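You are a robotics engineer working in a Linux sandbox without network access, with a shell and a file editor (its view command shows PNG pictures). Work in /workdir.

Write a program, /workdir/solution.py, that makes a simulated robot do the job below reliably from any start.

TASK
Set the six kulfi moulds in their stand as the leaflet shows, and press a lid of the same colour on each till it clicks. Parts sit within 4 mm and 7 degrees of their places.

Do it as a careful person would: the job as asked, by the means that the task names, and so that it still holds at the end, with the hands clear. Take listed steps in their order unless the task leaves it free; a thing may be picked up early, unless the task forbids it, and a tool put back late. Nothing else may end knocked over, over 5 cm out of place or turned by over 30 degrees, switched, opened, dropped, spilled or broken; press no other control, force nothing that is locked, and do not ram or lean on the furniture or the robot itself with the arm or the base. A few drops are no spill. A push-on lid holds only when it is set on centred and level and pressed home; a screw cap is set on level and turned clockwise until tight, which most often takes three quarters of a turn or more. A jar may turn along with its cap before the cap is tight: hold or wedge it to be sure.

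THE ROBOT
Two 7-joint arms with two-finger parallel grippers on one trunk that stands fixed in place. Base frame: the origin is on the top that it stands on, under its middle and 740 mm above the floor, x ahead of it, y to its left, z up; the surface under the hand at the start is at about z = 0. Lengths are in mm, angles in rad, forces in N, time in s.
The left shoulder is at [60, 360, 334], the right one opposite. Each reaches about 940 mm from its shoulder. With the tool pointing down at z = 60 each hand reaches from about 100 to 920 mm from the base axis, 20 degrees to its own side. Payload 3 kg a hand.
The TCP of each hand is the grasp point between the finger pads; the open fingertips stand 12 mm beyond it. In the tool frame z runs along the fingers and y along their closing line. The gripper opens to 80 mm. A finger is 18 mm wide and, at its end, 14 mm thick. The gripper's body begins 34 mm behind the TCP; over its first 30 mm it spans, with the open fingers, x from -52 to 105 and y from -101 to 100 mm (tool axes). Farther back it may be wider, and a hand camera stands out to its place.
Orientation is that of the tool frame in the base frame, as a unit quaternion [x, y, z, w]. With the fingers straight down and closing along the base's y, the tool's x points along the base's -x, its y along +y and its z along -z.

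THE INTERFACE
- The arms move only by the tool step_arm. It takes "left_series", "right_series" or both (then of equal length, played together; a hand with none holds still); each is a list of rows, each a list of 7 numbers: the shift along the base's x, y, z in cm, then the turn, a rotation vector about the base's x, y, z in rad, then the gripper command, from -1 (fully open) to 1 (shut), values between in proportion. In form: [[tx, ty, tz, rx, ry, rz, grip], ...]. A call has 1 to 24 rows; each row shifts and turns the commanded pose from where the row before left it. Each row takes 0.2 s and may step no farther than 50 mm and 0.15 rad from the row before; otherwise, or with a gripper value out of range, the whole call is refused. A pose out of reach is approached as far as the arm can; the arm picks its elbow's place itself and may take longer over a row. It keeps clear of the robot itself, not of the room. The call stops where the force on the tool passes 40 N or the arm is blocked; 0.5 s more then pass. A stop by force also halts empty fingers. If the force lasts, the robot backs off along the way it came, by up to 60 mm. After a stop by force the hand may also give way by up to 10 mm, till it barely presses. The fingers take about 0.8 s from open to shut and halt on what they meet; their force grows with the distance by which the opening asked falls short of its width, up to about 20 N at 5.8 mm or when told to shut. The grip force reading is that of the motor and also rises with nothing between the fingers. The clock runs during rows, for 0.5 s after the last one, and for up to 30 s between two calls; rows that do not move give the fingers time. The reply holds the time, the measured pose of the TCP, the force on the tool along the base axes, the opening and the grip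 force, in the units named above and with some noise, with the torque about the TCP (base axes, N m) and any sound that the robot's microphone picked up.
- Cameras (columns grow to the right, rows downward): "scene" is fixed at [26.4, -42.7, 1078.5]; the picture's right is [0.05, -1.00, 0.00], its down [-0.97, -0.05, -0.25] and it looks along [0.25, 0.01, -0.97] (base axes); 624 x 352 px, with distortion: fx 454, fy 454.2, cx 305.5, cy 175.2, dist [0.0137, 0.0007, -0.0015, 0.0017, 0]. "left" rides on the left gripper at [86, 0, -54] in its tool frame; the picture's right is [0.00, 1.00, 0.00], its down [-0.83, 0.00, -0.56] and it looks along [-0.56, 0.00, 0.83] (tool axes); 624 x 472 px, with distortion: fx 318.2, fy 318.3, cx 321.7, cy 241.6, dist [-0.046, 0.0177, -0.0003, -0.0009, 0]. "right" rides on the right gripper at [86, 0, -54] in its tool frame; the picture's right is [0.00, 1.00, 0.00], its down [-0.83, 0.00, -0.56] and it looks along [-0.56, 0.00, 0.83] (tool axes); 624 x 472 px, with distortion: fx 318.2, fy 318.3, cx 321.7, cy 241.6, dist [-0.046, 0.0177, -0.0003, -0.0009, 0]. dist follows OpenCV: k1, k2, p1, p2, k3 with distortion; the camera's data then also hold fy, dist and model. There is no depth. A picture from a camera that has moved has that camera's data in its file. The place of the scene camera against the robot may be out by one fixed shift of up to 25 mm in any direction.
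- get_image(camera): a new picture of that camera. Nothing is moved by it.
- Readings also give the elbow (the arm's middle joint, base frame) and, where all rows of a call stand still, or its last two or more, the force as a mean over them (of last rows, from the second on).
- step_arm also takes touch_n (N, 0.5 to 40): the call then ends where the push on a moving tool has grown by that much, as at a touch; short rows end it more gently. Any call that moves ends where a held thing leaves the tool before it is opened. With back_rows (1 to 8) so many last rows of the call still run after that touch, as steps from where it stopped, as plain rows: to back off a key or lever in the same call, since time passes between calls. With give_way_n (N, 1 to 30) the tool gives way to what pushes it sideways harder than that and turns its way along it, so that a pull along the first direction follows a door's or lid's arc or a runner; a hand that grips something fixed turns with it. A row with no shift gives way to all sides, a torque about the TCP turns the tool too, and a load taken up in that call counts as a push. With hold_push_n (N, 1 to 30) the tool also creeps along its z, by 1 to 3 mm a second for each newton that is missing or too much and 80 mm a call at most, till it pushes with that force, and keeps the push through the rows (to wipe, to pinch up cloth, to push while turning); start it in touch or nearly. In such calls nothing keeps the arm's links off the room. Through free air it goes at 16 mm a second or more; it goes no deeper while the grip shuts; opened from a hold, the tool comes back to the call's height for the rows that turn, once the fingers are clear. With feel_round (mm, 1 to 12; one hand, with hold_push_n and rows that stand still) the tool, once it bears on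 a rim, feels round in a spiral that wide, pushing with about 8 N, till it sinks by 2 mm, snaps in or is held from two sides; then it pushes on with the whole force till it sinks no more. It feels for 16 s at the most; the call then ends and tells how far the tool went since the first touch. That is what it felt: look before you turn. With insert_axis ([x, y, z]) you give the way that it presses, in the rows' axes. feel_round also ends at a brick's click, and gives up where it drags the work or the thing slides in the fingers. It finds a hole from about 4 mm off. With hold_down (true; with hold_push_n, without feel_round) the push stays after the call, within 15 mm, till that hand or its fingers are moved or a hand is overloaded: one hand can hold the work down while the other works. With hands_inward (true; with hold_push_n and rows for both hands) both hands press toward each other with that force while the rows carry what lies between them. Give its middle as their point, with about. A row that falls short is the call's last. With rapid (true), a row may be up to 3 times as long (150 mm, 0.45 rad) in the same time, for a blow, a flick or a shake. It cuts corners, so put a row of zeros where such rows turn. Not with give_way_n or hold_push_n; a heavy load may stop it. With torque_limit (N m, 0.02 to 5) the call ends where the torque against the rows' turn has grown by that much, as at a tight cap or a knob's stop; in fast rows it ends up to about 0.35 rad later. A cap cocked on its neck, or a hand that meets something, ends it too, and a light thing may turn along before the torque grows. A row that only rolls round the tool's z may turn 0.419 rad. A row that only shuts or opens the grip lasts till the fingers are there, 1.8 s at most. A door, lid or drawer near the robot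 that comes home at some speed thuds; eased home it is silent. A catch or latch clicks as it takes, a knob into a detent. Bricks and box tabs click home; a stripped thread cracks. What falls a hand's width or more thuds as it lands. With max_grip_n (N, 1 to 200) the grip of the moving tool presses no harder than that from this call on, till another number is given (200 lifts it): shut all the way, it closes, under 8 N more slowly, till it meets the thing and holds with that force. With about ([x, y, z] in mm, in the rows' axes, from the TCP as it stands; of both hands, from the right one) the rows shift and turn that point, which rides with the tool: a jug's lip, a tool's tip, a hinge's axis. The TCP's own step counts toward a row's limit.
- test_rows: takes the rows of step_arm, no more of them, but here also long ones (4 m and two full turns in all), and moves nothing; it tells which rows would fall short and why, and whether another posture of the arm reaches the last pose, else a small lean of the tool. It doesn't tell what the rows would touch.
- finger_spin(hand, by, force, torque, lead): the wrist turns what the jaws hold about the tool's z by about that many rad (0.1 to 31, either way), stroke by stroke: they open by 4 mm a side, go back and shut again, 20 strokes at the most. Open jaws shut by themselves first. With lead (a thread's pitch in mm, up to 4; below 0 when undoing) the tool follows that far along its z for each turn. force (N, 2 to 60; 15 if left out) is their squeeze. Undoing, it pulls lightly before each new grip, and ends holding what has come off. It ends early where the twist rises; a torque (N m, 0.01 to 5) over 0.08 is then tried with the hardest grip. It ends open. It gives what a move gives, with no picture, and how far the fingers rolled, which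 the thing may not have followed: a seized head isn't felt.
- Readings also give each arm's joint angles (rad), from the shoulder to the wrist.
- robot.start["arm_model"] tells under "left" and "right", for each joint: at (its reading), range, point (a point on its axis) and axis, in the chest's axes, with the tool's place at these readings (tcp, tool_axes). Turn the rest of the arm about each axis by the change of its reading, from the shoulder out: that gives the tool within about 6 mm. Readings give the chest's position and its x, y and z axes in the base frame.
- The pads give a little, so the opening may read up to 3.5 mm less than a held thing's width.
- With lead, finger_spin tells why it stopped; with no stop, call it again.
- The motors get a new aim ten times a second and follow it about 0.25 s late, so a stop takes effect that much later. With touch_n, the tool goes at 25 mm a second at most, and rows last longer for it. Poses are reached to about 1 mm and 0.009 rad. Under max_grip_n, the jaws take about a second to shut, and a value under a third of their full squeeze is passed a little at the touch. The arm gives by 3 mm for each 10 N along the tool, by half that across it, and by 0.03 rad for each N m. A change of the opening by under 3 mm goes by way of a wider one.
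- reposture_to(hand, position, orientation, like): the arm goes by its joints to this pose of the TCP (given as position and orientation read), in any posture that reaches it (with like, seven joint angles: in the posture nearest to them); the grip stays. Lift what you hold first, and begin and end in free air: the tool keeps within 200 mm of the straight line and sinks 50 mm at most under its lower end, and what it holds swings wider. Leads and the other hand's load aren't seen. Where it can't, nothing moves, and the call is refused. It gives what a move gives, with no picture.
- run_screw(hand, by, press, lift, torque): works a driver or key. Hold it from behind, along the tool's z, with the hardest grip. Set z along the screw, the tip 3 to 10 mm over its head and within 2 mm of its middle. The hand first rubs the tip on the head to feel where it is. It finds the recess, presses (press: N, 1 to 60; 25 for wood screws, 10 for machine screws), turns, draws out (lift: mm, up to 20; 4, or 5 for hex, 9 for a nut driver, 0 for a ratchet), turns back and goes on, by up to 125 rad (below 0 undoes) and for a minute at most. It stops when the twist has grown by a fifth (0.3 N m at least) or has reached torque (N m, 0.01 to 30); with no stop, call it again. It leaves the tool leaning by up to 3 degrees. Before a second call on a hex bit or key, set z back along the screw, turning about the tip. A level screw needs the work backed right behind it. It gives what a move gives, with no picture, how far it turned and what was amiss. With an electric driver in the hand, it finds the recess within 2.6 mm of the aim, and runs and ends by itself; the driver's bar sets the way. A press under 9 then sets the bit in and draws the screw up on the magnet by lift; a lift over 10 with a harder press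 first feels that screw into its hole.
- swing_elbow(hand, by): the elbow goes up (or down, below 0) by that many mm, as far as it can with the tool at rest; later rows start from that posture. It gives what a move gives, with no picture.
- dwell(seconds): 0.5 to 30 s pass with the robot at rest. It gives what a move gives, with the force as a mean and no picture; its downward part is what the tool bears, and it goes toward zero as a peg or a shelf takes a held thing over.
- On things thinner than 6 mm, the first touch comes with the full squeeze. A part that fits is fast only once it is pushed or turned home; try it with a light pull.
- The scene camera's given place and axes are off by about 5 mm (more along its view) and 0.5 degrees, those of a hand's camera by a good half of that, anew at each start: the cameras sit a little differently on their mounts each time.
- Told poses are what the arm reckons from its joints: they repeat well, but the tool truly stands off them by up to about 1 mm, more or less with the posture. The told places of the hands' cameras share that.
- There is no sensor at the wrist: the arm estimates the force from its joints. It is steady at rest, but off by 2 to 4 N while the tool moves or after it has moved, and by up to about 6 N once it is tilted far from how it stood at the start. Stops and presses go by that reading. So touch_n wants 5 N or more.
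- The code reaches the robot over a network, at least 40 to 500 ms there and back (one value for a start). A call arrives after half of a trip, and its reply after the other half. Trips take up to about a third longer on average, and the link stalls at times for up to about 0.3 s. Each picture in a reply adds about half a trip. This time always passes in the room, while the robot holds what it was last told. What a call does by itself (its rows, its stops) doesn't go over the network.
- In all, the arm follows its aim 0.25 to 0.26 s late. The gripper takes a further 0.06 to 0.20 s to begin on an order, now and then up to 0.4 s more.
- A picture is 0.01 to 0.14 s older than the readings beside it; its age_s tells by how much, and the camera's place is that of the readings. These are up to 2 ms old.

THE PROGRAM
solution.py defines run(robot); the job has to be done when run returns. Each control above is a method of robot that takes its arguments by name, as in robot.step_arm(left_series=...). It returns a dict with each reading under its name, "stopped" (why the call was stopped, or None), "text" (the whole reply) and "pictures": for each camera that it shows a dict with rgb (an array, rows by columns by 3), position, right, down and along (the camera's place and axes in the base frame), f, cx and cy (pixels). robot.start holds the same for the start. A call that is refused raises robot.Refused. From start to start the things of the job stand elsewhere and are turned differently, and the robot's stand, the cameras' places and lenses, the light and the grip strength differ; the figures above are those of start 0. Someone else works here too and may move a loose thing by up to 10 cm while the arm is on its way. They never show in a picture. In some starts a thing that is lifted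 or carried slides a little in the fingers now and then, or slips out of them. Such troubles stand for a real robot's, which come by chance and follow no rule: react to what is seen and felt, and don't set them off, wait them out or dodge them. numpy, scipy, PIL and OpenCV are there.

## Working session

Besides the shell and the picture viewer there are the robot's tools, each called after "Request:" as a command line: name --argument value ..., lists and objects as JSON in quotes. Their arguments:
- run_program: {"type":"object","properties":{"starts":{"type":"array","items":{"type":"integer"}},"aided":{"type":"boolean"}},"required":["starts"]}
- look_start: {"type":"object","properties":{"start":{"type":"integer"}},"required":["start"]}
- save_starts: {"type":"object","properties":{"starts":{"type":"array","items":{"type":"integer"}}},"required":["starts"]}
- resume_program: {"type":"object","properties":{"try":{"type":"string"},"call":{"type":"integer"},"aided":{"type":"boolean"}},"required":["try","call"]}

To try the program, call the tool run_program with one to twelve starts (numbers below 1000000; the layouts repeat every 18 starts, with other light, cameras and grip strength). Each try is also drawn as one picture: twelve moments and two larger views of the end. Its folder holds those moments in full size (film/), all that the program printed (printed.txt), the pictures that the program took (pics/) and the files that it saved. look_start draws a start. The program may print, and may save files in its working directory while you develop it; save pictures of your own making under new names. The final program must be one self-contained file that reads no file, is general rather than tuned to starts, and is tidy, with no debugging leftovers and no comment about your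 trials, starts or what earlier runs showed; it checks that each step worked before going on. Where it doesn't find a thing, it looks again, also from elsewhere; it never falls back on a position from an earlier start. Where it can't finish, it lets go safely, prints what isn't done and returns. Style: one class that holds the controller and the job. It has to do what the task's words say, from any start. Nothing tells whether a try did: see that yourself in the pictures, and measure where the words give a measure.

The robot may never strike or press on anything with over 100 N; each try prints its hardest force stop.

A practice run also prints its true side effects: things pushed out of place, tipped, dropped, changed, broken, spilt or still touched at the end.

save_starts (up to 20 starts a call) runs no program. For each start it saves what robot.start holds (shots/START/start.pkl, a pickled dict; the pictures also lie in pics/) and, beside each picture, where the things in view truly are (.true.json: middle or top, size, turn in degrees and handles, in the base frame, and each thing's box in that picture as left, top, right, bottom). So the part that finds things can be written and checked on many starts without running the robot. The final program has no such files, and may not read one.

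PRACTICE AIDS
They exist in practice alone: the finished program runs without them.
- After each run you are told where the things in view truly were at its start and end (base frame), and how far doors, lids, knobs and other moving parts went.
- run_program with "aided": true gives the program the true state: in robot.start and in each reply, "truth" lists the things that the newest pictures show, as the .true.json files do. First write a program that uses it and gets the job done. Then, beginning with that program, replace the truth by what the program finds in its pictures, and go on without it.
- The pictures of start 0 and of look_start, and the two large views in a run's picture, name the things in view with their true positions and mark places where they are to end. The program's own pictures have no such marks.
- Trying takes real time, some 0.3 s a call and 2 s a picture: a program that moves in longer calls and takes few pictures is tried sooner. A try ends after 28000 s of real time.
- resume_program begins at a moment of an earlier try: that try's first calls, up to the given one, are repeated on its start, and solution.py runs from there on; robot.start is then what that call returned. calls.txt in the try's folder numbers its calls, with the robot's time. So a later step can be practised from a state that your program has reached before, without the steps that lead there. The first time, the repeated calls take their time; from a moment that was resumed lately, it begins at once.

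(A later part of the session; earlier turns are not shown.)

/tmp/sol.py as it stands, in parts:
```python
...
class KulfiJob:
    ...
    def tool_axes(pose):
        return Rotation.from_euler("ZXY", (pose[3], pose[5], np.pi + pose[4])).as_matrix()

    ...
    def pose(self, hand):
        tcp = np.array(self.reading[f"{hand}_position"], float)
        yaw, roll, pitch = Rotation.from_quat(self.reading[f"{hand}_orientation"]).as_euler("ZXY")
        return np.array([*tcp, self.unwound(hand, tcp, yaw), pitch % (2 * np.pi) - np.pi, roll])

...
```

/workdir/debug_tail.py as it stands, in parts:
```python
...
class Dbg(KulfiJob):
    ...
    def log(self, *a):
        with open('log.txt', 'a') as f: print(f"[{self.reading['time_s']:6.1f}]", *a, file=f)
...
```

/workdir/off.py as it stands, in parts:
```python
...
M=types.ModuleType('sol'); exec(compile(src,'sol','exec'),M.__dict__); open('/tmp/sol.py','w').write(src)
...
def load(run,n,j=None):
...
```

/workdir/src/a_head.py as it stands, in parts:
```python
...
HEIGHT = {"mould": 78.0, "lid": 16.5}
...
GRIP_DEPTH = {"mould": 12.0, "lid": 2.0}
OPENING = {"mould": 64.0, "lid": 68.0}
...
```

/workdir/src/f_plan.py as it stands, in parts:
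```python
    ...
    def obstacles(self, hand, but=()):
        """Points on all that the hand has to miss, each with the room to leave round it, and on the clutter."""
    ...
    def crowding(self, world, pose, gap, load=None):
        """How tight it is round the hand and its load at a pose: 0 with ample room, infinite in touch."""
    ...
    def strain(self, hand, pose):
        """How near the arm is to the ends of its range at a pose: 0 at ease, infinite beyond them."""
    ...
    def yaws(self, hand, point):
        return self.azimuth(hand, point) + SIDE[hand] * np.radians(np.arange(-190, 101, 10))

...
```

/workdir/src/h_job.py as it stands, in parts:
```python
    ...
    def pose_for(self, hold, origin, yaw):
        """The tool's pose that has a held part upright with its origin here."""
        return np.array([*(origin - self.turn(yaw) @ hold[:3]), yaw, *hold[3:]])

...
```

View /workdir/runs/010_start10/film.png

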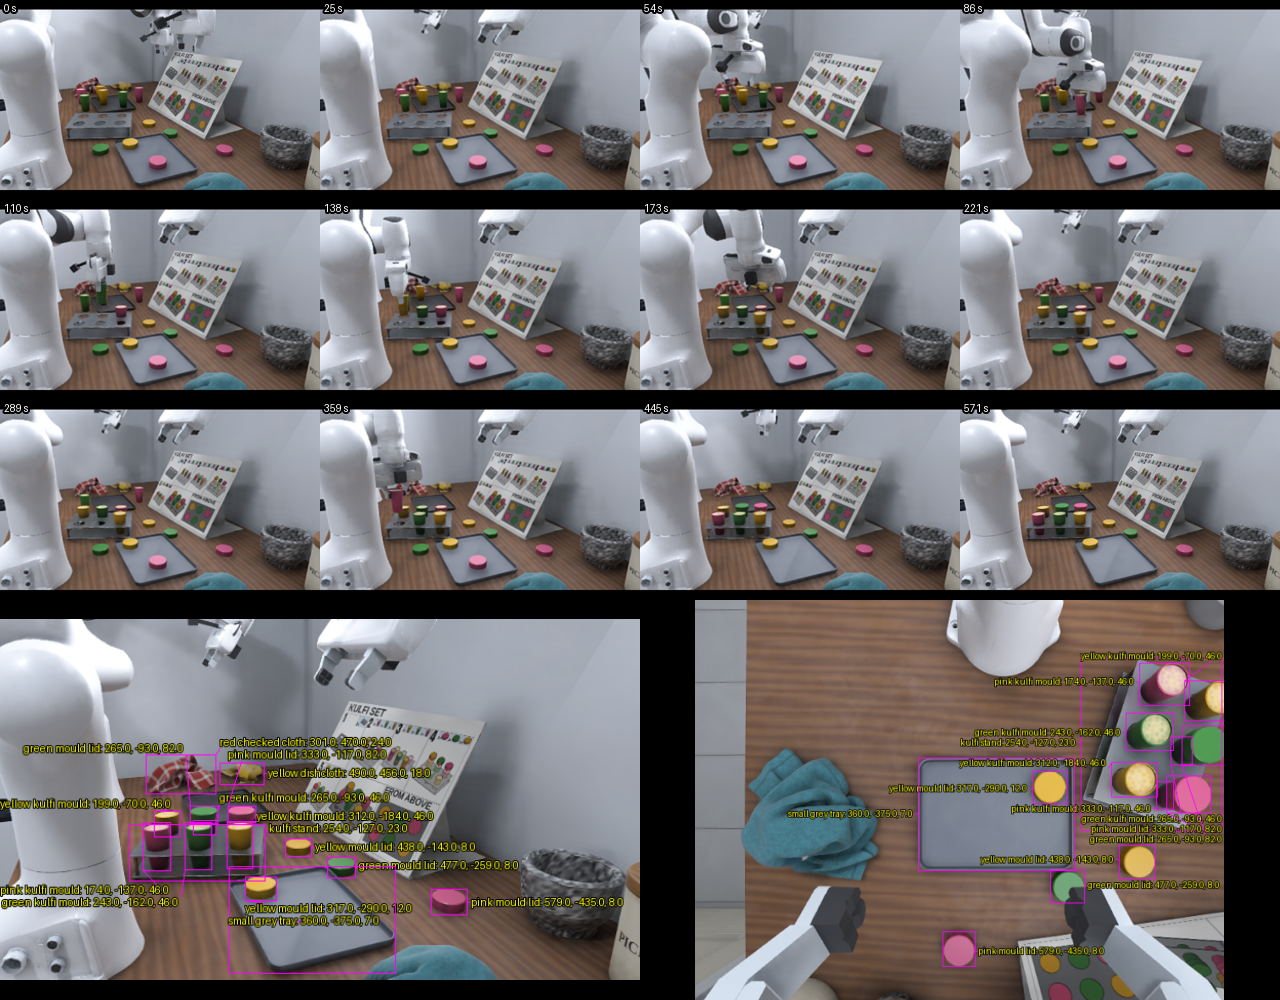

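```bash
cd /workdir && cat > diag.py <<'E'
from off import *
import sys
def why(j,hand,world,pose,gap):
    if j.strain(hand,pose)==np.inf: return 'S'
    c=j.crowding(world,pose,gap)
    if c<np.inf: return '%d'%min(9,c*3)
    tool=j.tool_axes(pose)
    for n,(low,high) in enumerate(M.HAND_BOXES):
        local=(world.points-pose[:3])@tool
        d=np.linalg.norm(np.maximum(np.maximum(low-local,local-high),0),axis=1)-4-world.room
        if d.min()<0: return 'HCBW'[n]
    return 'f'
if __name__=='__main__':
    run,n=sys.argv[1],int(sys.argv[2]); j,v=load(run,n)
    xy=np.array(eval(sys.argv[3])); part=min(j.parts,key=lambda p:np.linalg.norm(p.origin[:2]-xy)); print(part.kind,part.colour,part.origin,j.trays,j.stand)
    for hand in M.SIDE:
        w=j.obstacles(hand,but=[part]); print(hand,np.degrees(j.yaws(hand,part.origin))[[0,-1]])
        for pitch in (-.2,0,.2,.35,.5,.65,.8):
            tip = 12 * np.cos(pitch) + 9 * abs(np.sin(pitch))
            depth = min(M.GRIP_DEPTH[part.kind], M.HEIGHT[part.kind] - tip - 2.0)
            print('%5.2f'%pitch,''.join(why(j,hand,w,j.pose_for(np.array([0,0,depth,pitch,0]),part.origin,y),M.OPENING[part.kind]) for y in j.yaws(hand,part.origin)))
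E
python diag.py 010_start2 50 "(409,-228)"; python diag.py 010_start10 85 "(317,-290)"; python diag.py 010_start10 85 "(438,-143)"; tail -22 runs/010_start10/log.txt | cut -c1-330
```

```text
lid pink [ 409.31 -229.93   17.98] [array([ 358.51, -326.46,   13.25,    1.57]), array([359.81, 224.42,  13.4 ,   1.57])] [366.77 -66.62  46.    -1.48]
left [-249.37   40.63]
-0.20 fffHHHHHHHHHHHHHHCHHHHHHHHHHHH
 0.00 HHHHHHHHHHHHHHHHCCHHHHHHHHHHHH
 0.20 HHHHHHHHHHHHHHCCCCCCCHHHHHHHHH
 0.35 HHHHHHHHHHHHHHffffffffHHHHHHHH
 0.50 HHHHHHHHHHHHHHfffSSSSSHHHHHHHH
 0.65 HHHHHHHHHHHHHffSSSSSSSSSHHHHHH
 0.80 HHHHHHHHHHHHHSSSSSSSSSSSSSHHHH
right [210.42 -79.58]
-0.20 HHHHHHHHfffffffHHHHHHHHHHHHHHC
 0.00 HHHHHHHHHHfffHHHHHHHHHHHHHHHCC
 0.20 HHHHHHHHHHHBHHHHHHHHHHHHHHCCCC
 0.35 HHHHHHHHHHHHHHHHHHHHHHHHHfffff
 0.50 HHHHHHHHHHHHHHHHHHHHHHHHHfffff
 0.65 HHHHHHHHHHHHHHHHHHHHHHHHffffff
 0.80 HHHHHHHHHHHHHHHHHHHHHHHHHHHHHH
lid yellow [ 316.38 -288.81   17.67] [array([ 360.97, -374.19,   13.02,    1.57]), array([359.7 , 175.61,  13.16,   1.58])] [ 254.13 -126.99   46.     -0.33]
left [-258.44   31.56]
-0.20 ffffffHHHHHHHHHCCCCHHHHHHHHHHH
 0.00 ffHHHHHHHHHHHHfCCCCCHHHHHHHHHH
 0.20 BHHHHHHHHHHHfffCCCCCffffHHHHHH
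 0.35 HHHHHHHHHHHHffffffffffffHHHHHH
 0.50 HHHHHHHHHHHHffffSSSSSSSfHHHHHH
 0.65 HHHHHHHHHHHHffSSSSSSSSSSSHHHHH
 0.80 HHHHHHHHHHHHHSSSSSSSSSSSSSHHHH
right [205.52 -84.48]
-0.20 HHHHHHfffffffSSSSSSSSSSSSSHHCC
 0.00 HHHHHHHHHffffffHHHHHHHHHHHHCCC
 0.20 SSSSSSSSHHBBBBBHHHHHHHHHfffCCC
 0.35 SSSSSSSSHHHHBBHHHHHHHHHfffffff
 0.50 SSSSSSSSHHHHHHHHHHHHHHHfffffff
 0.65 HHHSSSSSHHHHHHHHHHHHHHHfffffff
 0.80 SHSSSSSHHHHHHHHHHHHHHHHHHHHHHH
lid yellow [ 437.82 -141.58   18.49] [array([ 360.97, -374.19,   13.02,    1.57]), array([359.7 , 175.61,  13.16,   1.58])] [ 254.13 -126.99   46.     -0.33]
left [-243.01   46.99]
-0.20 H4323CCCCCCHHHHHHHHHHHCCCHHHHH
 0.00 HHH42235HHHHHHHHHHHHHCCCCCHHHH
 0.20 HHHHBBBHHHHHHHHHHHH3CCCCCC435H
 0.35 HHHHBBBHHHHHHHHHHHHH5643332246
 0.50 HHHHHHHHHHHHHHHHHHHHH9W86447W9
 0.65 HHHHHHHHHHHHHHHHHHHHHHWWWWWWWH
 0.80 HHHHHHHHHHHHHHHHHSSSSSHHHHBBHH
right [220.03 -69.97]
-0.20 9CCCCCC233HHHHHHHHHHHHCCCHHHHH
 0.00 HHH53313HHHHHHHHHHHHHCCCCCHHHH
 0.20 HHHHBBBHHHHHHHHHHH543CCCCCC3HH
 0.35 HHHHHBBHHHHHHHHHHH422333465HHH
 0.50 HHHHHHHHHHHHHHHHH9W75457WWHHHH
 0.65 HHHHHHHHHHHHHHHHHHWWWWWWWHHHHH
 0.80 HHHHHHHHHHHHHHHHHHHHBWHHHHHHHH
[ 533.5] survey 53 [('lid', 'green', [477.0, -258.0, 19.0]), ('lid', 'yellow', [318.0, -288.0, 18.0]), ('lid', 'pink', [579.0, -433.0, 18.0]), ('lid', 'yellow', [438.0, -144.0, 19.0])] [array([ 360.97, -373.45,   12.91,    1.57]), array([360.2 , 177.36,  13.09,   1.58])] [array([-3.77, -3.47, -1.83, -2.12,  2.64,  0.15]), array(
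[ 548.9] send left 1 {} [390.   419.9  350.    -0.     0.6    0.01] F [-0.2, 1.0, -1.7] gap 79.9  
[ 549.7] send right 1 {} [ 391.  -418.9  350.3   -0.     0.6   -0. ] F [-0.8, 1.0, -1.4] gap 79.9  
[ 551.3] send left 4 {} [480.3  329.2  349.8   -0.     0.25  -0.  ] F [1.5, -0.4, -1.4] gap 79.9  
[ 551.3] look 107 left
[ 553.8] send left 8 {} [449.7   60.3  349.9    0.     0.15   0.  ] F [0.9, -1.2, 0.0] gap 79.9  
[ 553.8] look 108 left
[ 555.6] send left 5 {} [400.2 139.8 349.8  -0.    0.6  -0. ] F [1.0, -0.1, 0.4] gap 79.9  
[ 555.6] look 109 left
[ 559.3] send left 8 {} [389.4  418.7  349.9   -0.01   0.6   -0.01] F [2.4, -0.1, -2.9] gap 79.9  stopped in row 8 (left hand): the arm was blocked (forearm on something outside); the commanded pose is now the measured one
[ 559.3] survey 14 [('lid', 'green', [477.0, -258.0, 19.0]), ('lid', 'yellow', [318.0, -288.0, 18.0]), ('lid', 'pink', [579.0, -433.0, 18.0]), ('lid', 'yellow', [438.0, -144.0, 19.0])] [array([ 360.97, -373.45,   12.91,    1.57]), array([360.2 , 177.36,  13.09,   1.58])] [array([-3.77, -3.47, -1.83, -2.12,  2.64,  0.15]), array(
[ 560.1] send left 1 {} [389.4  418.6  349.9   -0.01   0.6   -0.01] F [2.2, 0.0, -2.8] gap 79.9  
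[ 560.9] send right 1 {} [ 391.  -419.2  350.    -0.     0.6   -0. ] F [0.2, 0.6, -1.3] gap 79.9  
[ 562.3] send left 4 {} [450.   399.8  350.4    0.     0.25   0.  ] F [1.5, -2.8, -1.7] gap 79.9  
[ 562.3] look 110 left
[ 564.7] send left 8 {} [419.7  130.7  348.9    0.     0.15  -0.  ] F [1.9, -0.3, -1.6] gap 79.9  
[ 564.7] look 111 left
[ 566.6] send left 5 {} [370.2 209.6 350.6   0.    0.6  -0. ] F [1.5, -1.7, -1.9] gap 79.9  
[ 566.6] look 112 left
[ 569.6] send left 7 {} [363.2  373.   350.2    0.     0.6   -0.01] F [1.9, -0.9, -2.6] gap 79.9  stopped in row 6 (left hand): the arm was blocked (forearm on something outside); the commanded pose is now the measured one
[ 569.6] survey 13 [('lid', 'green', [477.0, -258.0, 19.0]), ('lid', 'yellow', [318.0, -288.0, 18.0]), ('lid', 'pink', [579.0, -433.0, 18.0]), ('lid', 'yellow', [438.0, -144.0, 19.0])] [array([ 360.97, -373.45,   12.91,    1.57]), array([360.2 , 177.36,  13.09,   1.58])] [array([-3.77, -3.47, -1.83, -2.12,  2.64,  0.15]), array(
[ 571.0] send left 3 {} [389.8 420.4 350.5   0.    0.6   0. ] F [1.0, 0.8, -2.7] gap 79.9  
```

```bash
cd /workdir && for s in 1 4 5 6 7 8 10; do echo "== $s"; grep -B1 "measure_hold lid" runs/010_start$s/log.txt | grep -v truth | grep -v "^--" | cut -c1-170 | awk '/look/{l=$0} /measure_hold/{if(l){print l; l=""}; print}' | cut -c9- | head -22; done
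```

```text
== 1
     measure_hold lid pink [-0.05 -0.01  2.01 -0.    0.  ] [446.37 -37.64 125.31] sup 0.90 score 0.90 seen 0.60
     measure_hold lid pink [-0.06 -0.01  2.02 -0.   -0.  ] [446.36 -37.65 125.32] sup 0.90 score 0.90 seen 0.60
     measure_hold lid pink [-0.16  0.02  2.07 -0.    0.  ] [423.17 -55.49 106.97] sup 0.88 score 0.88 seen 0.60
     measure_hold lid pink [-0.18  0.01  2.08 -0.    0.  ] [423.16 -55.5  106.98] sup 0.88 score 0.88 seen 0.60
     measure_hold lid green [-0.16 -0.06  2.69 -0.    0.  ] [449.11  33.74 125.49] sup 0.89 score 0.89 seen 0.60
     measure_hold lid green [-0.18 -0.07  2.7  -0.    0.  ] [449.1   33.73 125.5 ] sup 0.89 score 0.89 seen 0.60
     measure_hold lid green [-0.2  -0.03  2.72 -0.    0.  ] [423.86  14.37 106.72] sup 0.74 score 0.74 seen 0.60
     measure_hold lid green [-0.2  -0.03  2.72 -0.    0.  ] [423.86  14.37 106.72] sup 0.74 score 0.74 seen 0.60
     measure_hold lid yellow [-0.56  0.06  0.84  0.34  0.  ] [398.61 117.74 125.44] sup 0.83 score 0.83 seen 0.62
     measure_hold lid yellow [-0.58  0.05  0.9   0.34  0.  ] [398.64 117.73 125.5 ] sup 0.83 score 0.83 seen 0.62
     measure_hold lid yellow [-0.51  0.01  0.77  0.34  0.  ] [424.72  88.8  106.47] sup 0.73 score 0.73 seen 0.62
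     measure_hold lid yellow [-1.44  0.13 -0.24  0.43 -0.  ] [425.22  88.05 105.32] sup 0.62 score 0.62 seen 0.65
     measure_hold lid yellow [-0.02  0.02 -0.91  0.62  0.01] [308.04 -76.3  126.59] sup 0.78 score 0.78 seen 0.56
     measure_hold lid yellow [-0.01  0.02 -0.83  0.62  0.01] [308.03 -76.3  126.67] sup 0.78 score 0.78 seen 0.56
     measure_hold lid yellow [-0.    0.   -0.83  0.62  0.  ] [350.3  -57.49 107.17] sup 0.67 score 0.67 seen 0.56
     measure_hold lid yellow [-1.66  0.   -0.6   0.72  0.01] [351.73 -56.8  107.25] sup 0.59 score 0.59 seen 0.58
     measure_hold lid yellow [-0.25 -0.02 -0.88  0.64  0.  ] [306.82 -69.41 126.32] sup 0.81 score 0.81 seen 0.56
     measure_hold lid yellow [-0.26 -0.02 -0.92  0.65  0.  ] [306.82 -69.41 126.27] sup 0.81 score 0.81 seen 0.56
     measure_hold lid yellow [-0.25 -0.01 -0.95  0.65  0.  ] [350.23 -55.92 106.15] sup 0.71 score 0.71 seen 0.55
     measure_hold lid yellow [-0.25 -0.01 -0.99  0.65  0.  ] [350.23 -55.92 106.11] sup 0.71 score 0.71 seen 0.55
     measure_hold lid green [-0.34  0.03 -1.93  0.66  0.  ] [320.17  53.56 125.16] sup 0.45 score 0.45 seen 0.58
     measure_hold lid green [-0.79  0.09 -3.83  0.76  0.01] [320.17  53.52 123.2 ] sup 0.80 score 0.80 seen 0.60
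== 4
     measure_hold lid pink [-0.15 -0.09  1.82  0.2   0.01] [ 460.33 -151.36  126.12] sup 0.73 score 0.73 seen 0.59
     measure_hold lid pink [-0.15 -0.09  1.82  0.2   0.01] [ 460.33 -151.36  126.12] sup 0.73 score 0.73 seen 0.59
     measure_hold lid pink [-0.22 -0.04  1.88  0.2   0.01] [ 429.75 -172.16  106.98] sup 0.65 score 0.65 seen 0.59
     measure_hold lid pink [-0.24 -0.04  1.9   0.2   0.01] [ 429.74 -172.17  107.  ] sup 0.65 score 0.65 seen 0.59
     measure_hold lid green [-0.09 -0.09 -0.16  0.65 -0.  ] [394.03 -66.2  126.04] sup 0.63 score 0.63 seen 0.69
     measure_hold lid green [-0.09 -0.08 -0.12  0.65 -0.  ] [394.02 -66.21 126.08] sup 0.63 score 0.63 seen 0.69
     measure_hold lid green [-0.06 -0.11 -0.24  0.65 -0.  ] [ 427.92 -100.47  106.46] sup 0.64 score 0.64 seen 0.69
     measure_hold lid green [-0.07 -0.1  -0.25  0.65 -0.  ] [ 427.92 -100.47  106.45] sup 0.64 score 0.64 seen 0.69
     measure_hold lid yellow [ 0.3  -0.02  2.13  0.2   0.01] [446.8   -2.57 126.13] sup 0.75 score 0.47 seen 0.58
     measure_hold lid yellow [ 0.25 -0.02  2.19  0.19  0.01] [446.77  -2.61 126.19] sup 0.76 score 0.47 seen 0.58
     measure_hold lid yellow [ 0.33 -0.06  2.07  0.2   0.  ] [424.26 -28.17 106.97] sup 0.60 score 0.39 seen 0.57
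     measure_hold lid yellow [ 0.34 -0.06  2.05  0.2   0.  ] [424.28 -28.16 106.95] sup 0.60 score 0.39 seen 0.57
     measure_hold lid yellow [ 0.27 -0.04  2.26  0.2   0.01] [447.49  -1.29 125.56] sup 0.76 score 0.46 seen 0.57
     measure_hold lid yellow [ 0.26 -0.04  2.26  0.2   0.01] [447.48  -1.29 125.56] sup 0.76 score 0.46 seen 0.57
     measure_hold lid yellow [ 0.32 -0.04  2.17  0.2   0.  ] [425.23 -28.67 106.27] sup 0.61 score 0.38 seen 0.57
     measure_hold lid yellow [ 0.34 -0.04  2.15  0.2   0.  ] [425.25 -28.66 106.25] sup 0.61 score 0.38 seen 0.57
     measure_hold lid yellow [ 0.28 -0.03  2.31  0.19  0.01] [446.99  -0.99 125.31] sup 0.75 score 0.47 seen 0.57
     measure_hold lid yellow [ 0.28 -0.02  2.31  0.19  0.01] [446.99  -0.99 125.31] sup 0.74 score 0.46 seen 0.56
     measure_hold lid yellow [ 0.38 -0.05  2.19  0.2   0.01] [425.38 -28.53 106.39] sup 0.62 score 0.39 seen 0.57
     measure_hold lid yellow [ 0.41 -0.08  2.16  0.2   0.  ] [425.42 -28.53 106.36] sup 0.63 score 0.40 seen 0.57
== 5
     measure_hold lid pink [ 0.04  0.21  2.36 -0.    0.01] [ 434.48 -165.81  125.06] sup 0.80 score 0.80 seen 0.60
     measure_hold lid pink [ 0.04  0.21  2.37 -0.    0.01] [ 434.47 -165.81  125.07] sup 0.80 score 0.80 seen 0.60
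     measure_hold lid pink [-0.07  0.3   2.45 -0.    0.01] [ 411.84 -185.33  106.55] sup 0.74 score 0.74 seen 0.58
     measure_hold lid pink [-0.09  0.3   2.47 -0.    0.01] [ 411.82 -185.34  106.57] sup 0.74 score 0.74 seen 0.58
     measure_hold lid green [-0.25  0.1   2.06  0.   -0.01] [ 430.89 -135.76  125.26] sup 0.81 score 0.81 seen 0.59
     measure_hold lid green [-0.25  0.1   2.07  0.   -0.01] [ 430.88 -135.76  125.27] sup 0.81 score 0.81 seen 0.59
     measure_hold lid green [-0.27  0.1   2.09  0.   -0.  ] [ 408.57 -114.75  106.59] sup 0.74 score 0.74 seen 0.59
     measure_hold lid green [-0.27  0.1   2.1   0.   -0.  ] [ 408.57 -114.75  106.6 ] sup 0.74 score 0.74 seen 0.59
     measure_hold lid yellow [ 0.6   0.3   1.43  0.34 -0.  ] [429.23 -11.44 125.83] sup 0.75 score 0.75 seen 0.61
     measure_hold lid yellow [0.58 0.32 1.47 0.34 0.  ] [429.21 -11.44 125.87] sup 0.76 score 0.76 seen 0.60
     measure_hold lid yellow [0.57 0.29 1.61 0.35 0.  ] [406.91 -43.37 107.01] sup 0.68 score 0.68 seen 0.60
     measure_hold lid yellow [-0.38  0.33  0.63  0.44  0.  ] [406.27 -44.15 105.99] sup 0.53 score 0.53 seen 0.66
     measure_hold lid yellow [ 0.22  0.22  0.62  0.34 -0.  ] [ 369.92 -163.79  124.72] sup 0.78 score 0.78 seen 0.62
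     measure_hold lid yellow [0.21 0.23 0.66 0.34 0.  ] [ 369.91 -163.79  124.76] sup 0.80 score 0.80 seen 0.61
     measure_hold lid yellow [ 0.29  0.29  0.56  0.34 -0.  ] [ 343.32 -189.9   107.46] sup 0.71 score 0.71 seen 0.62
     measure_hold lid yellow [ 0.3   0.28  0.54  0.34 -0.  ] [ 343.34 -189.9   107.44] sup 0.69 score 0.69 seen 0.62
     measure_hold lid green [-0.12  0.25 -0.81  0.65 -0.  ] [305.29 -81.26 125.49] sup 0.66 score 0.66 seen 0.69
     measure_hold lid green [-2.17  0.33  2.16  0.67 -0.  ] [306.6  -82.88 128.42] sup 0.48 score 0.48 seen 0.67
     measure_hold lid green [-0.09  0.21 -0.86  0.65 -0.  ] [ 337.2  -118.1   106.93] sup 0.68 score 0.68 seen 0.69
     measure_hold lid green [-0.09  0.23 -0.86  0.65  0.  ] [ 337.2  -118.11  106.94] sup 0.68 score 0.68 seen 0.69
     measure_hold lid pink [ 0.05  0.27 -0.07  0.65  0.  ] [297.59 -13.47 125.43] sup 0.69 score 0.69 seen 0.68
     measure_hold lid pink [-1.96  0.31  2.54  0.68  0.  ] [299.13 -14.88 127.97] sup 0.49 score 0.49 seen 0.67
== 6
     measure_hold lid pink [-0.4  -0.04  3.26 -0.2   0.  ] [ 381.   -191.77  126.17] sup 0.82 score 0.82 seen 0.62
     measure_hold lid pink [-0.42 -0.05  3.28 -0.2   0.  ] [ 381.01 -191.75  126.18] sup 0.82 score 0.82 seen 0.62
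     measure_hold lid pink [-0.57 -0.07  3.34 -0.2   0.  ] [ 393.79 -174.32  106.34] sup 0.76 score 0.76 seen 0.62
     measure_hold lid pink [-0.59 -0.06  3.35 -0.2   0.  ] [ 393.81 -174.31  106.35] sup 0.76 score 0.76 seen 0.62
     measure_hold lid pink [-0.78 -0.69  1.78 -0.22  0.  ] [ 378.71 -191.78  124.39] sup 0.31 score 0.31 seen 0.63
     measure_hold lid pink [-0.1  -0.07  3.59 -0.32 -0.01] [ 378.53 -192.99  126.17] sup 0.87 score 0.87 seen 0.61
     measure_hold lid pink [-0.32 -0.1   3.63 -0.32 -0.  ] [ 394.82 -173.88  106.43] sup 0.84 score 0.84 seen 0.61
     measure_hold lid pink [-0.36 -0.1   3.64 -0.32 -0.  ] [ 394.84 -173.85  106.44] sup 0.84 score 0.84 seen 0.61
     measure_hold lid green [ 0.63 -0.09  2.68  0.   -0.01] [416.7  -77.48 125.28] sup 0.75 score 0.75 seen 0.59
     measure_hold lid green [ 0.64 -0.09  2.68  0.   -0.01] [416.71 -77.49 125.28] sup 0.75 score 0.75 seen 0.59
     measure_hold lid green [ 0.55 -0.04  2.75  0.   -0.01] [ 396.32 -100.82  106.34] sup 0.72 score 0.72 seen 0.59
     measure_hold lid green [ 0.53 -0.04  2.76  0.   -0.01] [ 396.31 -100.83  106.35] sup 0.72 score 0.72 seen 0.59
     measure_hold lid yellow [ 0.42 -0.11  1.66 -0.    0.01] [415.49 -50.99 125.66] sup 0.79 score 0.52 seen 0.59
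     measure_hold lid yellow [ 0.41 -0.11  1.67 -0.    0.01] [415.49 -50.98 125.67] sup 0.79 score 0.52 seen 0.59
     measure_hold lid yellow [ 0.27 -0.14  1.75 -0.    0.01] [395.88 -27.2  106.65] sup 0.69 score 0.46 seen 0.59
     measure_hold lid yellow [ 0.26 -0.14  1.76 -0.    0.  ] [395.87 -27.19 106.66] sup 0.69 score 0.46 seen 0.59
     measure_hold lid yellow [ 0.21 -0.11  0.1   0.64  0.  ] [ 288.22 -137.87  124.9 ] sup 0.69 score 0.69 seen 0.70
     measure_hold lid yellow [-1.26 -0.1   0.47  0.74  0.  ] [ 289.29 -138.94  125.15] sup 0.50 score 0.50 seen 0.70
     measure_hold lid yellow [ 0.28 -0.06 -0.05  0.65  0.  ] [ 323.55 -172.26  106.85] sup 0.67 score 0.67 seen 0.70
     measure_hold lid yellow [-1.37 -0.03  1.62  0.69  0.01] [ 324.76 -173.5   108.45] sup 0.54 score 0.54 seen 0.68
     measure_hold lid green [-0.2  -0.07  2.63 -0.01 -0.  ] [345.31 -78.89 125.63] sup 0.85 score 0.85 seen 0.59
     measure_hold lid green [-0.21 -0.07  2.63 -0.01 -0.  ] [345.3  -78.89 125.63] sup 0.85 score 0.85 seen 0.59
== 7
     measure_hold lid pink [ 0.24  0.4  -0.47  0.8   0.  ] [378.69  75.65 124.83] sup 0.74 score 0.74 seen 0.47
     measure_hold lid pink [ 0.31  0.41 -0.19  0.78  0.  ] [378.72  75.71 125.11] sup 0.77 score 0.77 seen 0.51
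     measure_hold lid pink [ 0.31  0.39 -0.61  0.8   0.  ] [339.94  38.3  107.29] sup 0.74 score 0.74 seen 0.47
     measure_hold lid pink [ 0.31  0.39 -0.61  0.8   0.  ] [339.94  38.3  107.29] sup 0.74 score 0.74 seen 0.47
     measure_hold lid green [-0.77  0.47  1.22 -0.2  -0.  ] [289.5   60.58 125.52] sup 0.91 score 0.30 seen 0.63
     measure_hold lid green [-0.76  0.48  1.22 -0.2  -0.  ] [289.5   60.59 125.52] sup 0.91 score 0.30 seen 0.63
     measure_hold lid green [-0.7   0.42  1.36 -0.2  -0.  ] [289.19  59.67 124.86] sup 0.91 score 0.32 seen 0.63
     measure_hold lid green [-0.7   0.43  1.35 -0.2  -0.  ] [289.19  59.68 124.86] sup 0.91 score 0.32 seen 0.63
     measure_hold lid green [-0.66  0.46  1.46 -0.2  -0.  ] [289.5   60.33 125.06] sup 0.91 score 0.28 seen 0.63
     measure_hold lid green [-0.65  0.47  1.46 -0.2  -0.  ] [289.49  60.34 125.06] sup 0.91 score 0.28 seen 0.63
     measure_hold lid green [-0.58  0.48  1.58 -0.2  -0.  ] [289.16  60.78 125.78] sup 0.89 score 0.27 seen 0.63
     measure_hold lid green [-0.58  0.48  1.58 -0.2  -0.  ] [289.16  60.79 125.78] sup 0.89 score 0.27 seen 0.63
     measure_hold lid green [-0.52  0.46  1.69 -0.2   0.  ] [288.81  60.9  125.89] sup 0.92 score 0.24 seen 0.63
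     measure_hold lid green [-0.51  0.47  1.68 -0.2   0.  ] [288.82  60.92 125.88] sup 0.90 score 0.24 seen 0.63
     measure_hold lid green [-0.41  0.46  1.75 -0.2   0.  ] [289.41  60.07 126.26] sup 0.91 score 0.26 seen 0.63
     measure_hold lid green [-0.41  0.47  1.75 -0.2   0.  ] [289.4   60.08 126.25] sup 0.91 score 0.25 seen 0.63
== 8
     measure_hold lid pink [-0.33 -0.01  0.17  0.5  -0.  ] [ 462.95 -104.49  125.57] sup 0.74 score 0.74 seen 0.70
     measure_hold lid pink [-0.31  0.03  0.23  0.49  0.  ] [ 463.   -104.47  125.63] sup 0.76 score 0.76 seen 0.70
     measure_hold lid pink [-0.3  -0.02  0.12  0.5  -0.  ] [430.26 -74.12 106.02] sup 0.69 score 0.69 seen 0.70
     measure_hold lid pink [-0.29 -0.01  0.1   0.5   0.  ] [430.28 -74.11 106.  ] sup 0.69 score 0.69 seen 0.70
     measure_hold lid green [ 0.51 -0.04  1.42  0.19 -0.  ] [443.03  26.91 125.61] sup 0.70 score 0.70 seen 0.59
     measure_hold lid green [ 0.47 -0.05  1.51  0.19 -0.  ] [443.02  26.87 125.7 ] sup 0.70 score 0.70 seen 0.59
     measure_hold lid green [ 0.51 -0.09  1.43  0.2  -0.  ] [424.47  -3.44 105.83] sup 0.61 score 0.61 seen 0.59
     measure_hold lid green [ 0.56 -0.06  1.36  0.2   0.  ] [424.47  -3.38 105.76] sup 0.62 score 0.62 seen 0.59
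     measure_hold lid yellow [-0.29  0.01  2.55 -0.    0.  ] [433.02  92.28 125.15] sup 0.74 score 0.38 seen 0.59
     measure_hold lid yellow [-0.3   0.01  2.56 -0.    0.  ] [433.01  92.27 125.16] sup 0.74 score 0.38 seen 0.59
     measure_hold lid yellow [-0.29  0.05  2.58 -0.    0.  ] [434.07  92.41 125.28] sup 0.75 score 0.37 seen 0.59
     measure_hold lid yellow [-0.29  0.06  2.58 -0.    0.  ] [434.06  92.42 125.28] sup 0.75 score 0.37 seen 0.59
     measure_hold lid yellow [-0.28  0.04  2.64 -0.    0.  ] [434.09  92.91 125.94] sup 0.76 score 0.37 seen 0.59
     measure_hold lid yellow [-0.3   0.04  2.65 -0.    0.  ] [434.07  92.9  125.95] sup 0.76 score 0.37 seen 0.59
     measure_hold lid yellow [-0.25  0.05  2.74 -0.    0.  ] [433.4   93.35 124.64] sup 0.76 score 0.38 seen 0.59
     measure_hold lid yellow [-0.27  0.06  2.76 -0.    0.  ] [433.38  93.34 124.66] sup 0.76 score 0.38 seen 0.59
== 10
     measure_hold lid pink [0.51 0.29 0.69 0.19 0.01] [364.78 -96.58 125.09] sup 0.87 score 0.87 seen 0.59
     measure_hold lid pink [0.51 0.3  0.69 0.19 0.01] [364.77 -96.57 125.09] sup 0.87 score 0.87 seen 0.59
     measure_hold lid pink [0.55 0.29 0.68 0.19 0.01] [ 334.31 -115.56  106.58] sup 0.76 score 0.76 seen 0.59
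     measure_hold lid pink [0.56 0.31 0.67 0.19 0.01] [ 334.31 -115.54  106.57] sup 0.76 score 0.76 seen 0.59
     measure_hold lid green [ 0.48 -0.2   1.74  0.19  0.  ] [ 232.78 -107.02  124.83] sup 0.83 score 0.83 seen 0.58
     measure_hold lid green [ 0.45 -0.2   1.77  0.19  0.  ] [ 232.8  -107.01  124.87] sup 0.83 score 0.83 seen 0.58
     measure_hold lid green [ 0.44 -0.17  1.85  0.2  -0.  ] [265.52 -92.73 107.25] sup 0.74 score 0.74 seen 0.58
     measure_hold lid green [ 0.44 -0.17  1.87  0.2  -0.  ] [265.52 -92.72 107.27] sup 0.74 score 0.74 seen 0.59
```

```bash
cd /workdir && python - <<'E'
import pickle,glob,numpy as np
np.set_printoptions(precision=2,suppress=True,linewidth=200)
for s in (10,):
  for f in sorted(glob.glob(f'runs/010_start{s}/view*.pkl'))[3::4]:
    d=pickle.load(open(f,'rb')); r=d['reading']
    print(f[-7:-4],'L',np.array(r['left_position']).round(),np.array(r['left_elbow']).round(),np.array(r['left_joint angles']),'R',np.array(r['right_elbow']).round())
E
```

```text
004 L [389. 419. 349.] [ 54. 373. 660.] [ 0.04 -0.27 -0.16  2.29 -0.1   1.73 -0.08] R [  55. -363.  661.]
008 L [390. 420. 350.] [ 55. 373. 660.] [ 0.04 -0.27 -0.16  2.28 -0.1   1.73 -0.08] R [  55. -364.  661.]
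012 L [389. 420. 351.] [ 64. 304. 656.] [-0.74 -0.33  0.56  2.29  0.03  1.72 -0.26] R [ -86. -348.  626.]
016 L [389. 420. 351.] [ 64. 304. 656.] [-0.74 -0.33  0.56  2.29  0.03  1.72 -0.26] R [ 169. -130.  539.]
020 L [400. 106.  71.] [234. 350. 610.] [-0.29  0.36  0.8   2.59 -0.71  0.39  0.86] R [  54. -376.  660.]
024 L [318. 175.  70.] [152. 324. 645.] [-0.24  0.07  0.76  2.95 -0.36  0.15 -0.27] R [  54. -376.  660.]
028 L [318. 254.  70.] [154. 344. 646.] [-0.63  0.07  0.99  2.86 -0.12  0.6   0.08] R [  54. -376.  660.]
032 L [420. 129. 350.] [-11. 241. 630.] [-0.53 -0.55  0.94  2.3   0.48  1.36  0.15] R [  54. -376.  660.]
036 L [390. 421. 350.] [ 64. 304. 656.] [-0.74 -0.33  0.56  2.29  0.03  1.71 -0.26] R [  38. -350.  660.]
040 L [226. 125.  66.] [-36. 205. 605.] [-0.55 -0.5   1.72  2.87  1.28  0.72  0.07] R [  53. -376.  660.]
044 L [415. 370. 350.] [ 80. 312. 656.] [-0.71 -0.26  0.64  2.21  0.08  1.73 -0.14] R [  53. -375.  660.]
048 L [390. 420. 350.] [ 65. 301. 655.] [-0.77 -0.33  0.59  2.29  0.03  1.72 -0.27] R [  76. -366.  660.]
052 L [344. 330. 349.] [-15. 251. 633.] [-0.61 -0.6   0.59  2.47  0.24  1.71 -0.22] R [  55. -377.  660.]
056 L [391. 420. 350.] [ 65. 306. 656.] [-0.73 -0.32  0.55  2.28  0.02  1.72 -0.26] R [ -18. -374.  651.]
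060 L [390. 420. 350.] [ 66. 307. 656.] [-0.73 -0.31  0.55  2.28  0.02  1.72 -0.26] R [  55. -373.  660.]
064 L [390. 420. 350.] [ 66. 307. 656.] [-0.73 -0.31  0.55  2.28  0.02  1.72 -0.25] R [  54. -372.  660.]
068 L [ 243. -161.  152.] [ -7. 155. 579.] [-0.95 -0.54  2.23  2.1   0.13  0.85 -1.23] R [  55. -372.  660.]
072 L [ 174. -138.  152.] [-42. 197. 598.] [-0.6  -0.49  1.97  2.32  0.68  0.75 -0.29] R [  55. -372.  660.]
076 L [390. 420. 350.] [ 63. 313. 657.] [-0.66 -0.31  0.49  2.29  0.01  1.72 -0.24] R [ 132. -301.  647.]
080 L [ 233. -107.  123.] [271. 272. 567.] [ 0.05  0.65  1.21  2.3  -1.08  0.95 -0.71] R [  53. -373.  660.]
084 L [420. 130. 349.] [126. 475. 633.] [-1.57  0.53  2.22  2.32 -0.32  1.29  0.86] R [  53. -373.  660.]
088 L [390. 420. 350.] [ 68. 581. 575.] [-1.88  0.82  2.    2.24 -0.48  1.93  0.48] R [  35. -348.  659.]
092 L [475.  10. 350.] [194. 368. 632.] [-0.72  0.33  1.51  1.95 -0.23  1.29  0.88] R [  54. -373.  660.]
096 L [390. 420. 350.] [ 70. 583. 572.] [-1.87  0.83  2.    2.24 -0.48  1.94  0.49] R [ 136. -304.  647.]
100 L [405. -30. 350.] [133. 346. 652.] [-1.18  0.17  2.06  2.1  -0.12  1.15  0.94] R [  53. -370.  660.]
104 L [390. 420. 350.] [ 74. 596. 559.] [-1.83  0.89  1.99  2.23 -0.51  1.96  0.53] R [  91. -310.  655.]
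108 L [450.  60. 350.] [186. 434. 626.] [-1.1   0.48  1.87  2.12 -0.36  1.3   0.96] R [  56. -371.  660.]
112 L [370. 210. 351.] [154. 544. 587.] [-1.47  0.76  2.02  2.28 -0.24  1.71  0.86] R [  56. -371.  660.]
```

```bash
cd /workdir && for s in 11 9 5 10 1 8 6; do echo "== $s"; grep -n -E "sight |inspect|sight_rim|====" runs/010_start$s/log.txt | awk '{for(i=1;i<=NF;i++) if($i=="score" && $(i+1)<0.5) print}' | cut -c1-150; done; grep -n "look\|sight " runs/010_start11/log.txt | sed -n 17,26p;  grep -B3 -m2 "score 0.3[0-9] seen 0.5" runs/010_start8/log.txt | grep look; grep -B3 -m1 "score 0.30 seen 0.63" runs/010_start7/log.txt | grep look
```

```text
== 11
83:[ 125.8]     sight mould green [401.23 145.57  83.17]  sup 0.54 score 0.38 seen 1.00
119:[ 181.7]     sight mould green [401.37 145.49  83.25]  sup 0.56 score 0.41 seen 1.00
153:[ 240.5]     sight mould green [401.38 145.5   83.09]  sup 0.55 score 0.37 seen 1.00
188:[ 302.4]     sight mould green [401.08 145.43  83.06]  sup 0.56 score 0.39 seen 1.00
222:[ 357.1]     sight mould green [401.12 145.32  83.16]  sup 0.54 score 0.38 seen 1.00
258:[ 415.6]     sight mould green [401.39 145.53  83.32]  sup 0.56 score 0.38 seen 1.00
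== 9
== 5
== 10
109:[ 126.9]     sight mould yellow [318.51 174.86  82.52]  sup 0.48 score 0.46 seen 1.00
187:[ 214.1]     sight mould green [225.95 124.91  78.57]  sup 0.58 score 0.42 seen 1.00
265:[ 325.8]     sight mould green [225.78 124.75  78.55]  sup 0.63 score 0.46 seen 1.00
== 1
211:[ 294.3]     sight lid yellow [213.47 -99.69  16.72]  sup 0.10 score 0.00 seen 1.00
349:[ 451.4]     sight lid yellow [ 402.78 -357.57   19.91]  sup 0.47 score 0.47 seen 1.00
== 8
80:[ 107.1]     sight mould green [357.44 196.86  82.5 ]  sup 0.20 score 0.01 seen 1.00
239:[ 293.2]     sight lid pink [ 234.84 -253.49   17.54]  sup 0.47 score 0.47 seen 1.00
== 6
220:[ 248.0]     sight_rim mould pink [ 393.86 -174.41   85.  ]  sup 0.47 score 0.47 seen 1.00
264:[ 297.8]     sight_rim mould pink [ 393.88 -173.66   85.  ]  sup 0.44 score 0.44 seen 1.00
55:[  95.9] look 16 left
57:[  95.9]     sight mould pink [317.98 146.21  83.18]  sup 0.66 score 0.66 seen 1.00
61:[ 104.3] look 17 left
71:[ 114.7] look 18 left
76:[ 121.2] look 19 left
78:[ 121.2]     sight mould green [401.52 146.08  83.22]  sup 0.84 score 0.84 seen 1.00
81:[ 125.8] look 20 left
83:[ 125.8]     sight mould green [401.23 145.57  83.17]  sup 0.54 score 0.38 seen 1.00
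89:[ 136.8] look 21 left
91:[ 139.9] look 22 left
[ 356.2] look 61 right
[ 281.5] look 46 right
```

```bash
cd /workdir && grep -n "step ('lid', 0)" -A75 runs/010_start5/log.txt | grep -v "look [0-9]* \(left\|right\)$" | cut -c1-250 | grep -v " 350\.\| 349\." | head -50
```

```text
204:[ 225.3] ==== step ('lid', 0)
206-[ 234.6] send right 11 {} [ 587.7  -434.3   119.4     0.73    0.      0.  ] F [-0.4, 0.7, 0.6] gap 67.8  
208-[ 234.6]     truth pink mould lid [588.0, -435.0, 8.0] [0.0, 17.0] tilt 0
209-[ 234.6]     sight lid pink [ 588.73 -434.3    16.7 ]  sup 0.83 score 0.83 seen 1.00
210-[ 235.9] send right 3 {} [ 588.5  -434.5    55.7     0.74    0.     -0.  ] F [-0.9, -0.1, 0.3] gap 67.8  stopped in row 3 (right hand): the force on the tool passed its limit at 40 N (the readings are from after the stop); the commanded pose is n
212-[ 237.9] send right 1 {} [ 588.5  -434.5    55.8     0.74    0.      0.  ] F [-1.0, -0.3, 0.6] gap 77.8  
213-[ 239.7] send right 6 {} [ 588.6  -434.6   174.9     0.74    0.     -0.  ] F [-0.7, 0.7, -0.4] gap 77.8  
228-[ 255.1]     truth green kulfi mould [409.0, -114.0, 46.0] [7.0, 85.0] tilt 0
229-[ 256.8] send right 5 {} [ 369.8 -210.1  351.     0.     0.6    0. ] F [0.2, 1.1, -2.0] gap 77.8  
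231-[ 256.8]     truth yellow kulfi mould [342.0, -190.0, 46.0] [7.0, 85.0] tilt 0
235-[ 260.1]     stand [ 375.11 -116.69   46.     -1.52]
236-[ 260.1] survey 47 [('lid', 'green', [212.0, -226.0, 19.0]), ('lid', 'green', [215.0, -319.0, 18.0]), ('lid', 'yellow', [312.0, -423.0, 19.0]), ('lid', 'pink', [214.0, -512.0, 19.0]), ('lid', 'pink', [587.0, -435.0, 18.0]), ('lid', 'yellow', [419
237-[ 275.9] send right 11 {} [ 587.   -434.5   120.4     0.73    0.      0.  ] F [-0.5, -0.1, 0.3] gap 67.8  
239-[ 275.9]     truth pink mould lid [588.0, -435.0, 8.0] [0.0, 17.0] tilt 0
240-[ 275.9]     sight lid pink [ 588.52 -434.11   16.6 ]  sup 0.81 score 0.81 seen 1.00
241-[ 277.2] send right 3 {} [ 588.7  -434.     55.6     0.73    0.      0.  ] F [-1.2, 0.6, 0.6] gap 67.8  stopped in row 3 (right hand): the force on the tool passed its limit at 40 N (the readings are from after the stop); the commanded pose is no
243-[ 279.2] send right 1 {} [ 588.7  -433.8    55.8     0.73   -0.      0.  ] F [-1.3, 0.7, 0.5] gap 77.8  
244-[ 281.0] send right 6 {} [ 589.   -433.6   174.9     0.73   -0.      0.  ] F [0.4, 0.6, -0.5] gap 77.8  
261-[ 299.3]     truth green kulfi mould [409.0, -114.0, 46.0] [7.0, 85.0] tilt 0
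262-[ 301.6] send right 8 {} [ 415.  -371.2  348.8   -0.     0.6    0. ] F [0.2, 1.0, -1.6] gap 77.8  
265-[ 303.1]     stand [ 373.21 -116.72   46.     -1.52]
266-[ 303.1] survey 50 [('lid', 'green', [215.0, -319.0, 18.0]), ('lid', 'pink', [213.0, -512.0, 18.0]), ('lid', 'yellow', [419.0, -311.0, 18.0]), ('lid', 'yellow', [311.0, -424.0, 18.0]), ('lid', 'green', [212.0, -226.0, 18.0]), ('lid', 'pink', [588
267-[ 321.7] send right 13 {} [ 588.4  -434.    120.3    -1.01    0.      0.  ] F [-1.1, 0.6, 1.0] gap 67.8  
269-[ 321.7]     truth pink mould lid [588.0, -435.0, 8.0] [0.0, 17.0] tilt 0
270-[ 321.7]     sight lid pink [ 588.7  -434.46   16.71]  sup 0.71 score 0.71 seen 1.00
271-[ 323.1] send right 3 {} [ 588.7  -434.6    42.7    -1.02   -0.     -0.  ] F [-0.3, -0.1, 0.6] gap 67.8  
272-[ 325.0] send right 2 {'touch_n': 9} [ 588.5  -434.8    14.7    -1.01    0.      0.  ] F [-0.1, 0.9, -0.2] gap 67.8  
274-[ 325.0]     truth pink mould lid [588.0, -435.0, 8.0] [0.0, 17.0] tilt 0
275-[ 325.0]     sight lid pink [ 588.78 -434.72   17.02]  sup 0.80 score 0.80 seen 1.00
276-[ 326.9] send right 1 {} [ 588.5  -434.8    14.7    -1.01    0.      0.  ] F [-0.2, 0.9, 0.0] gap 49.8  
277-[ 328.9] send right 6 {} [ 588.6  -434.6   120.2    -1.01    0.      0.  ] F [0.3, -0.6, -0.8] gap 49.8  
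278-[ 333.5] send right 18 {} [ 434.6 -166.   122.7    0.8    0.     0. ] F [-0.2, 0.9, -0.6] gap 49.8  
```

```bash
cd /workdir && cat > t20.py <<'E'
from off import *
ims=[]
for run,n in (('010_start11',20),('010_start8',61),('010_start7',46),('010_start10',None),('010_start6',None),('010_start4',None)):
    if n is None:
        L=open(f'runs/{run}/log.txt').read().split('\n')
        key={'010_start10':'sup 0.58 score 0.42','010_start6':'sup 0.47 score 0.47','010_start4':'sup 0.60 score 0.39'}[run]
        i=[k for k,l in enumerate(L) if key in l][0]
        n=int([l for l in L[:i] if ' look ' in l][-1].split(' look ')[1].split()[0]); print(run,n)
    j,v=load(run,n)
    ims.append((np.clip(v.rgb,0,1)*255).astype(np.uint8)[...,::-1])
cv2.imwrite('v/a.png',np.vstack([np.hstack(ims[:3]),np.hstack(ims[3:])]))
E
python t20.py
```

```text
010_start10 40
010_start6 41
010_start4 52
```

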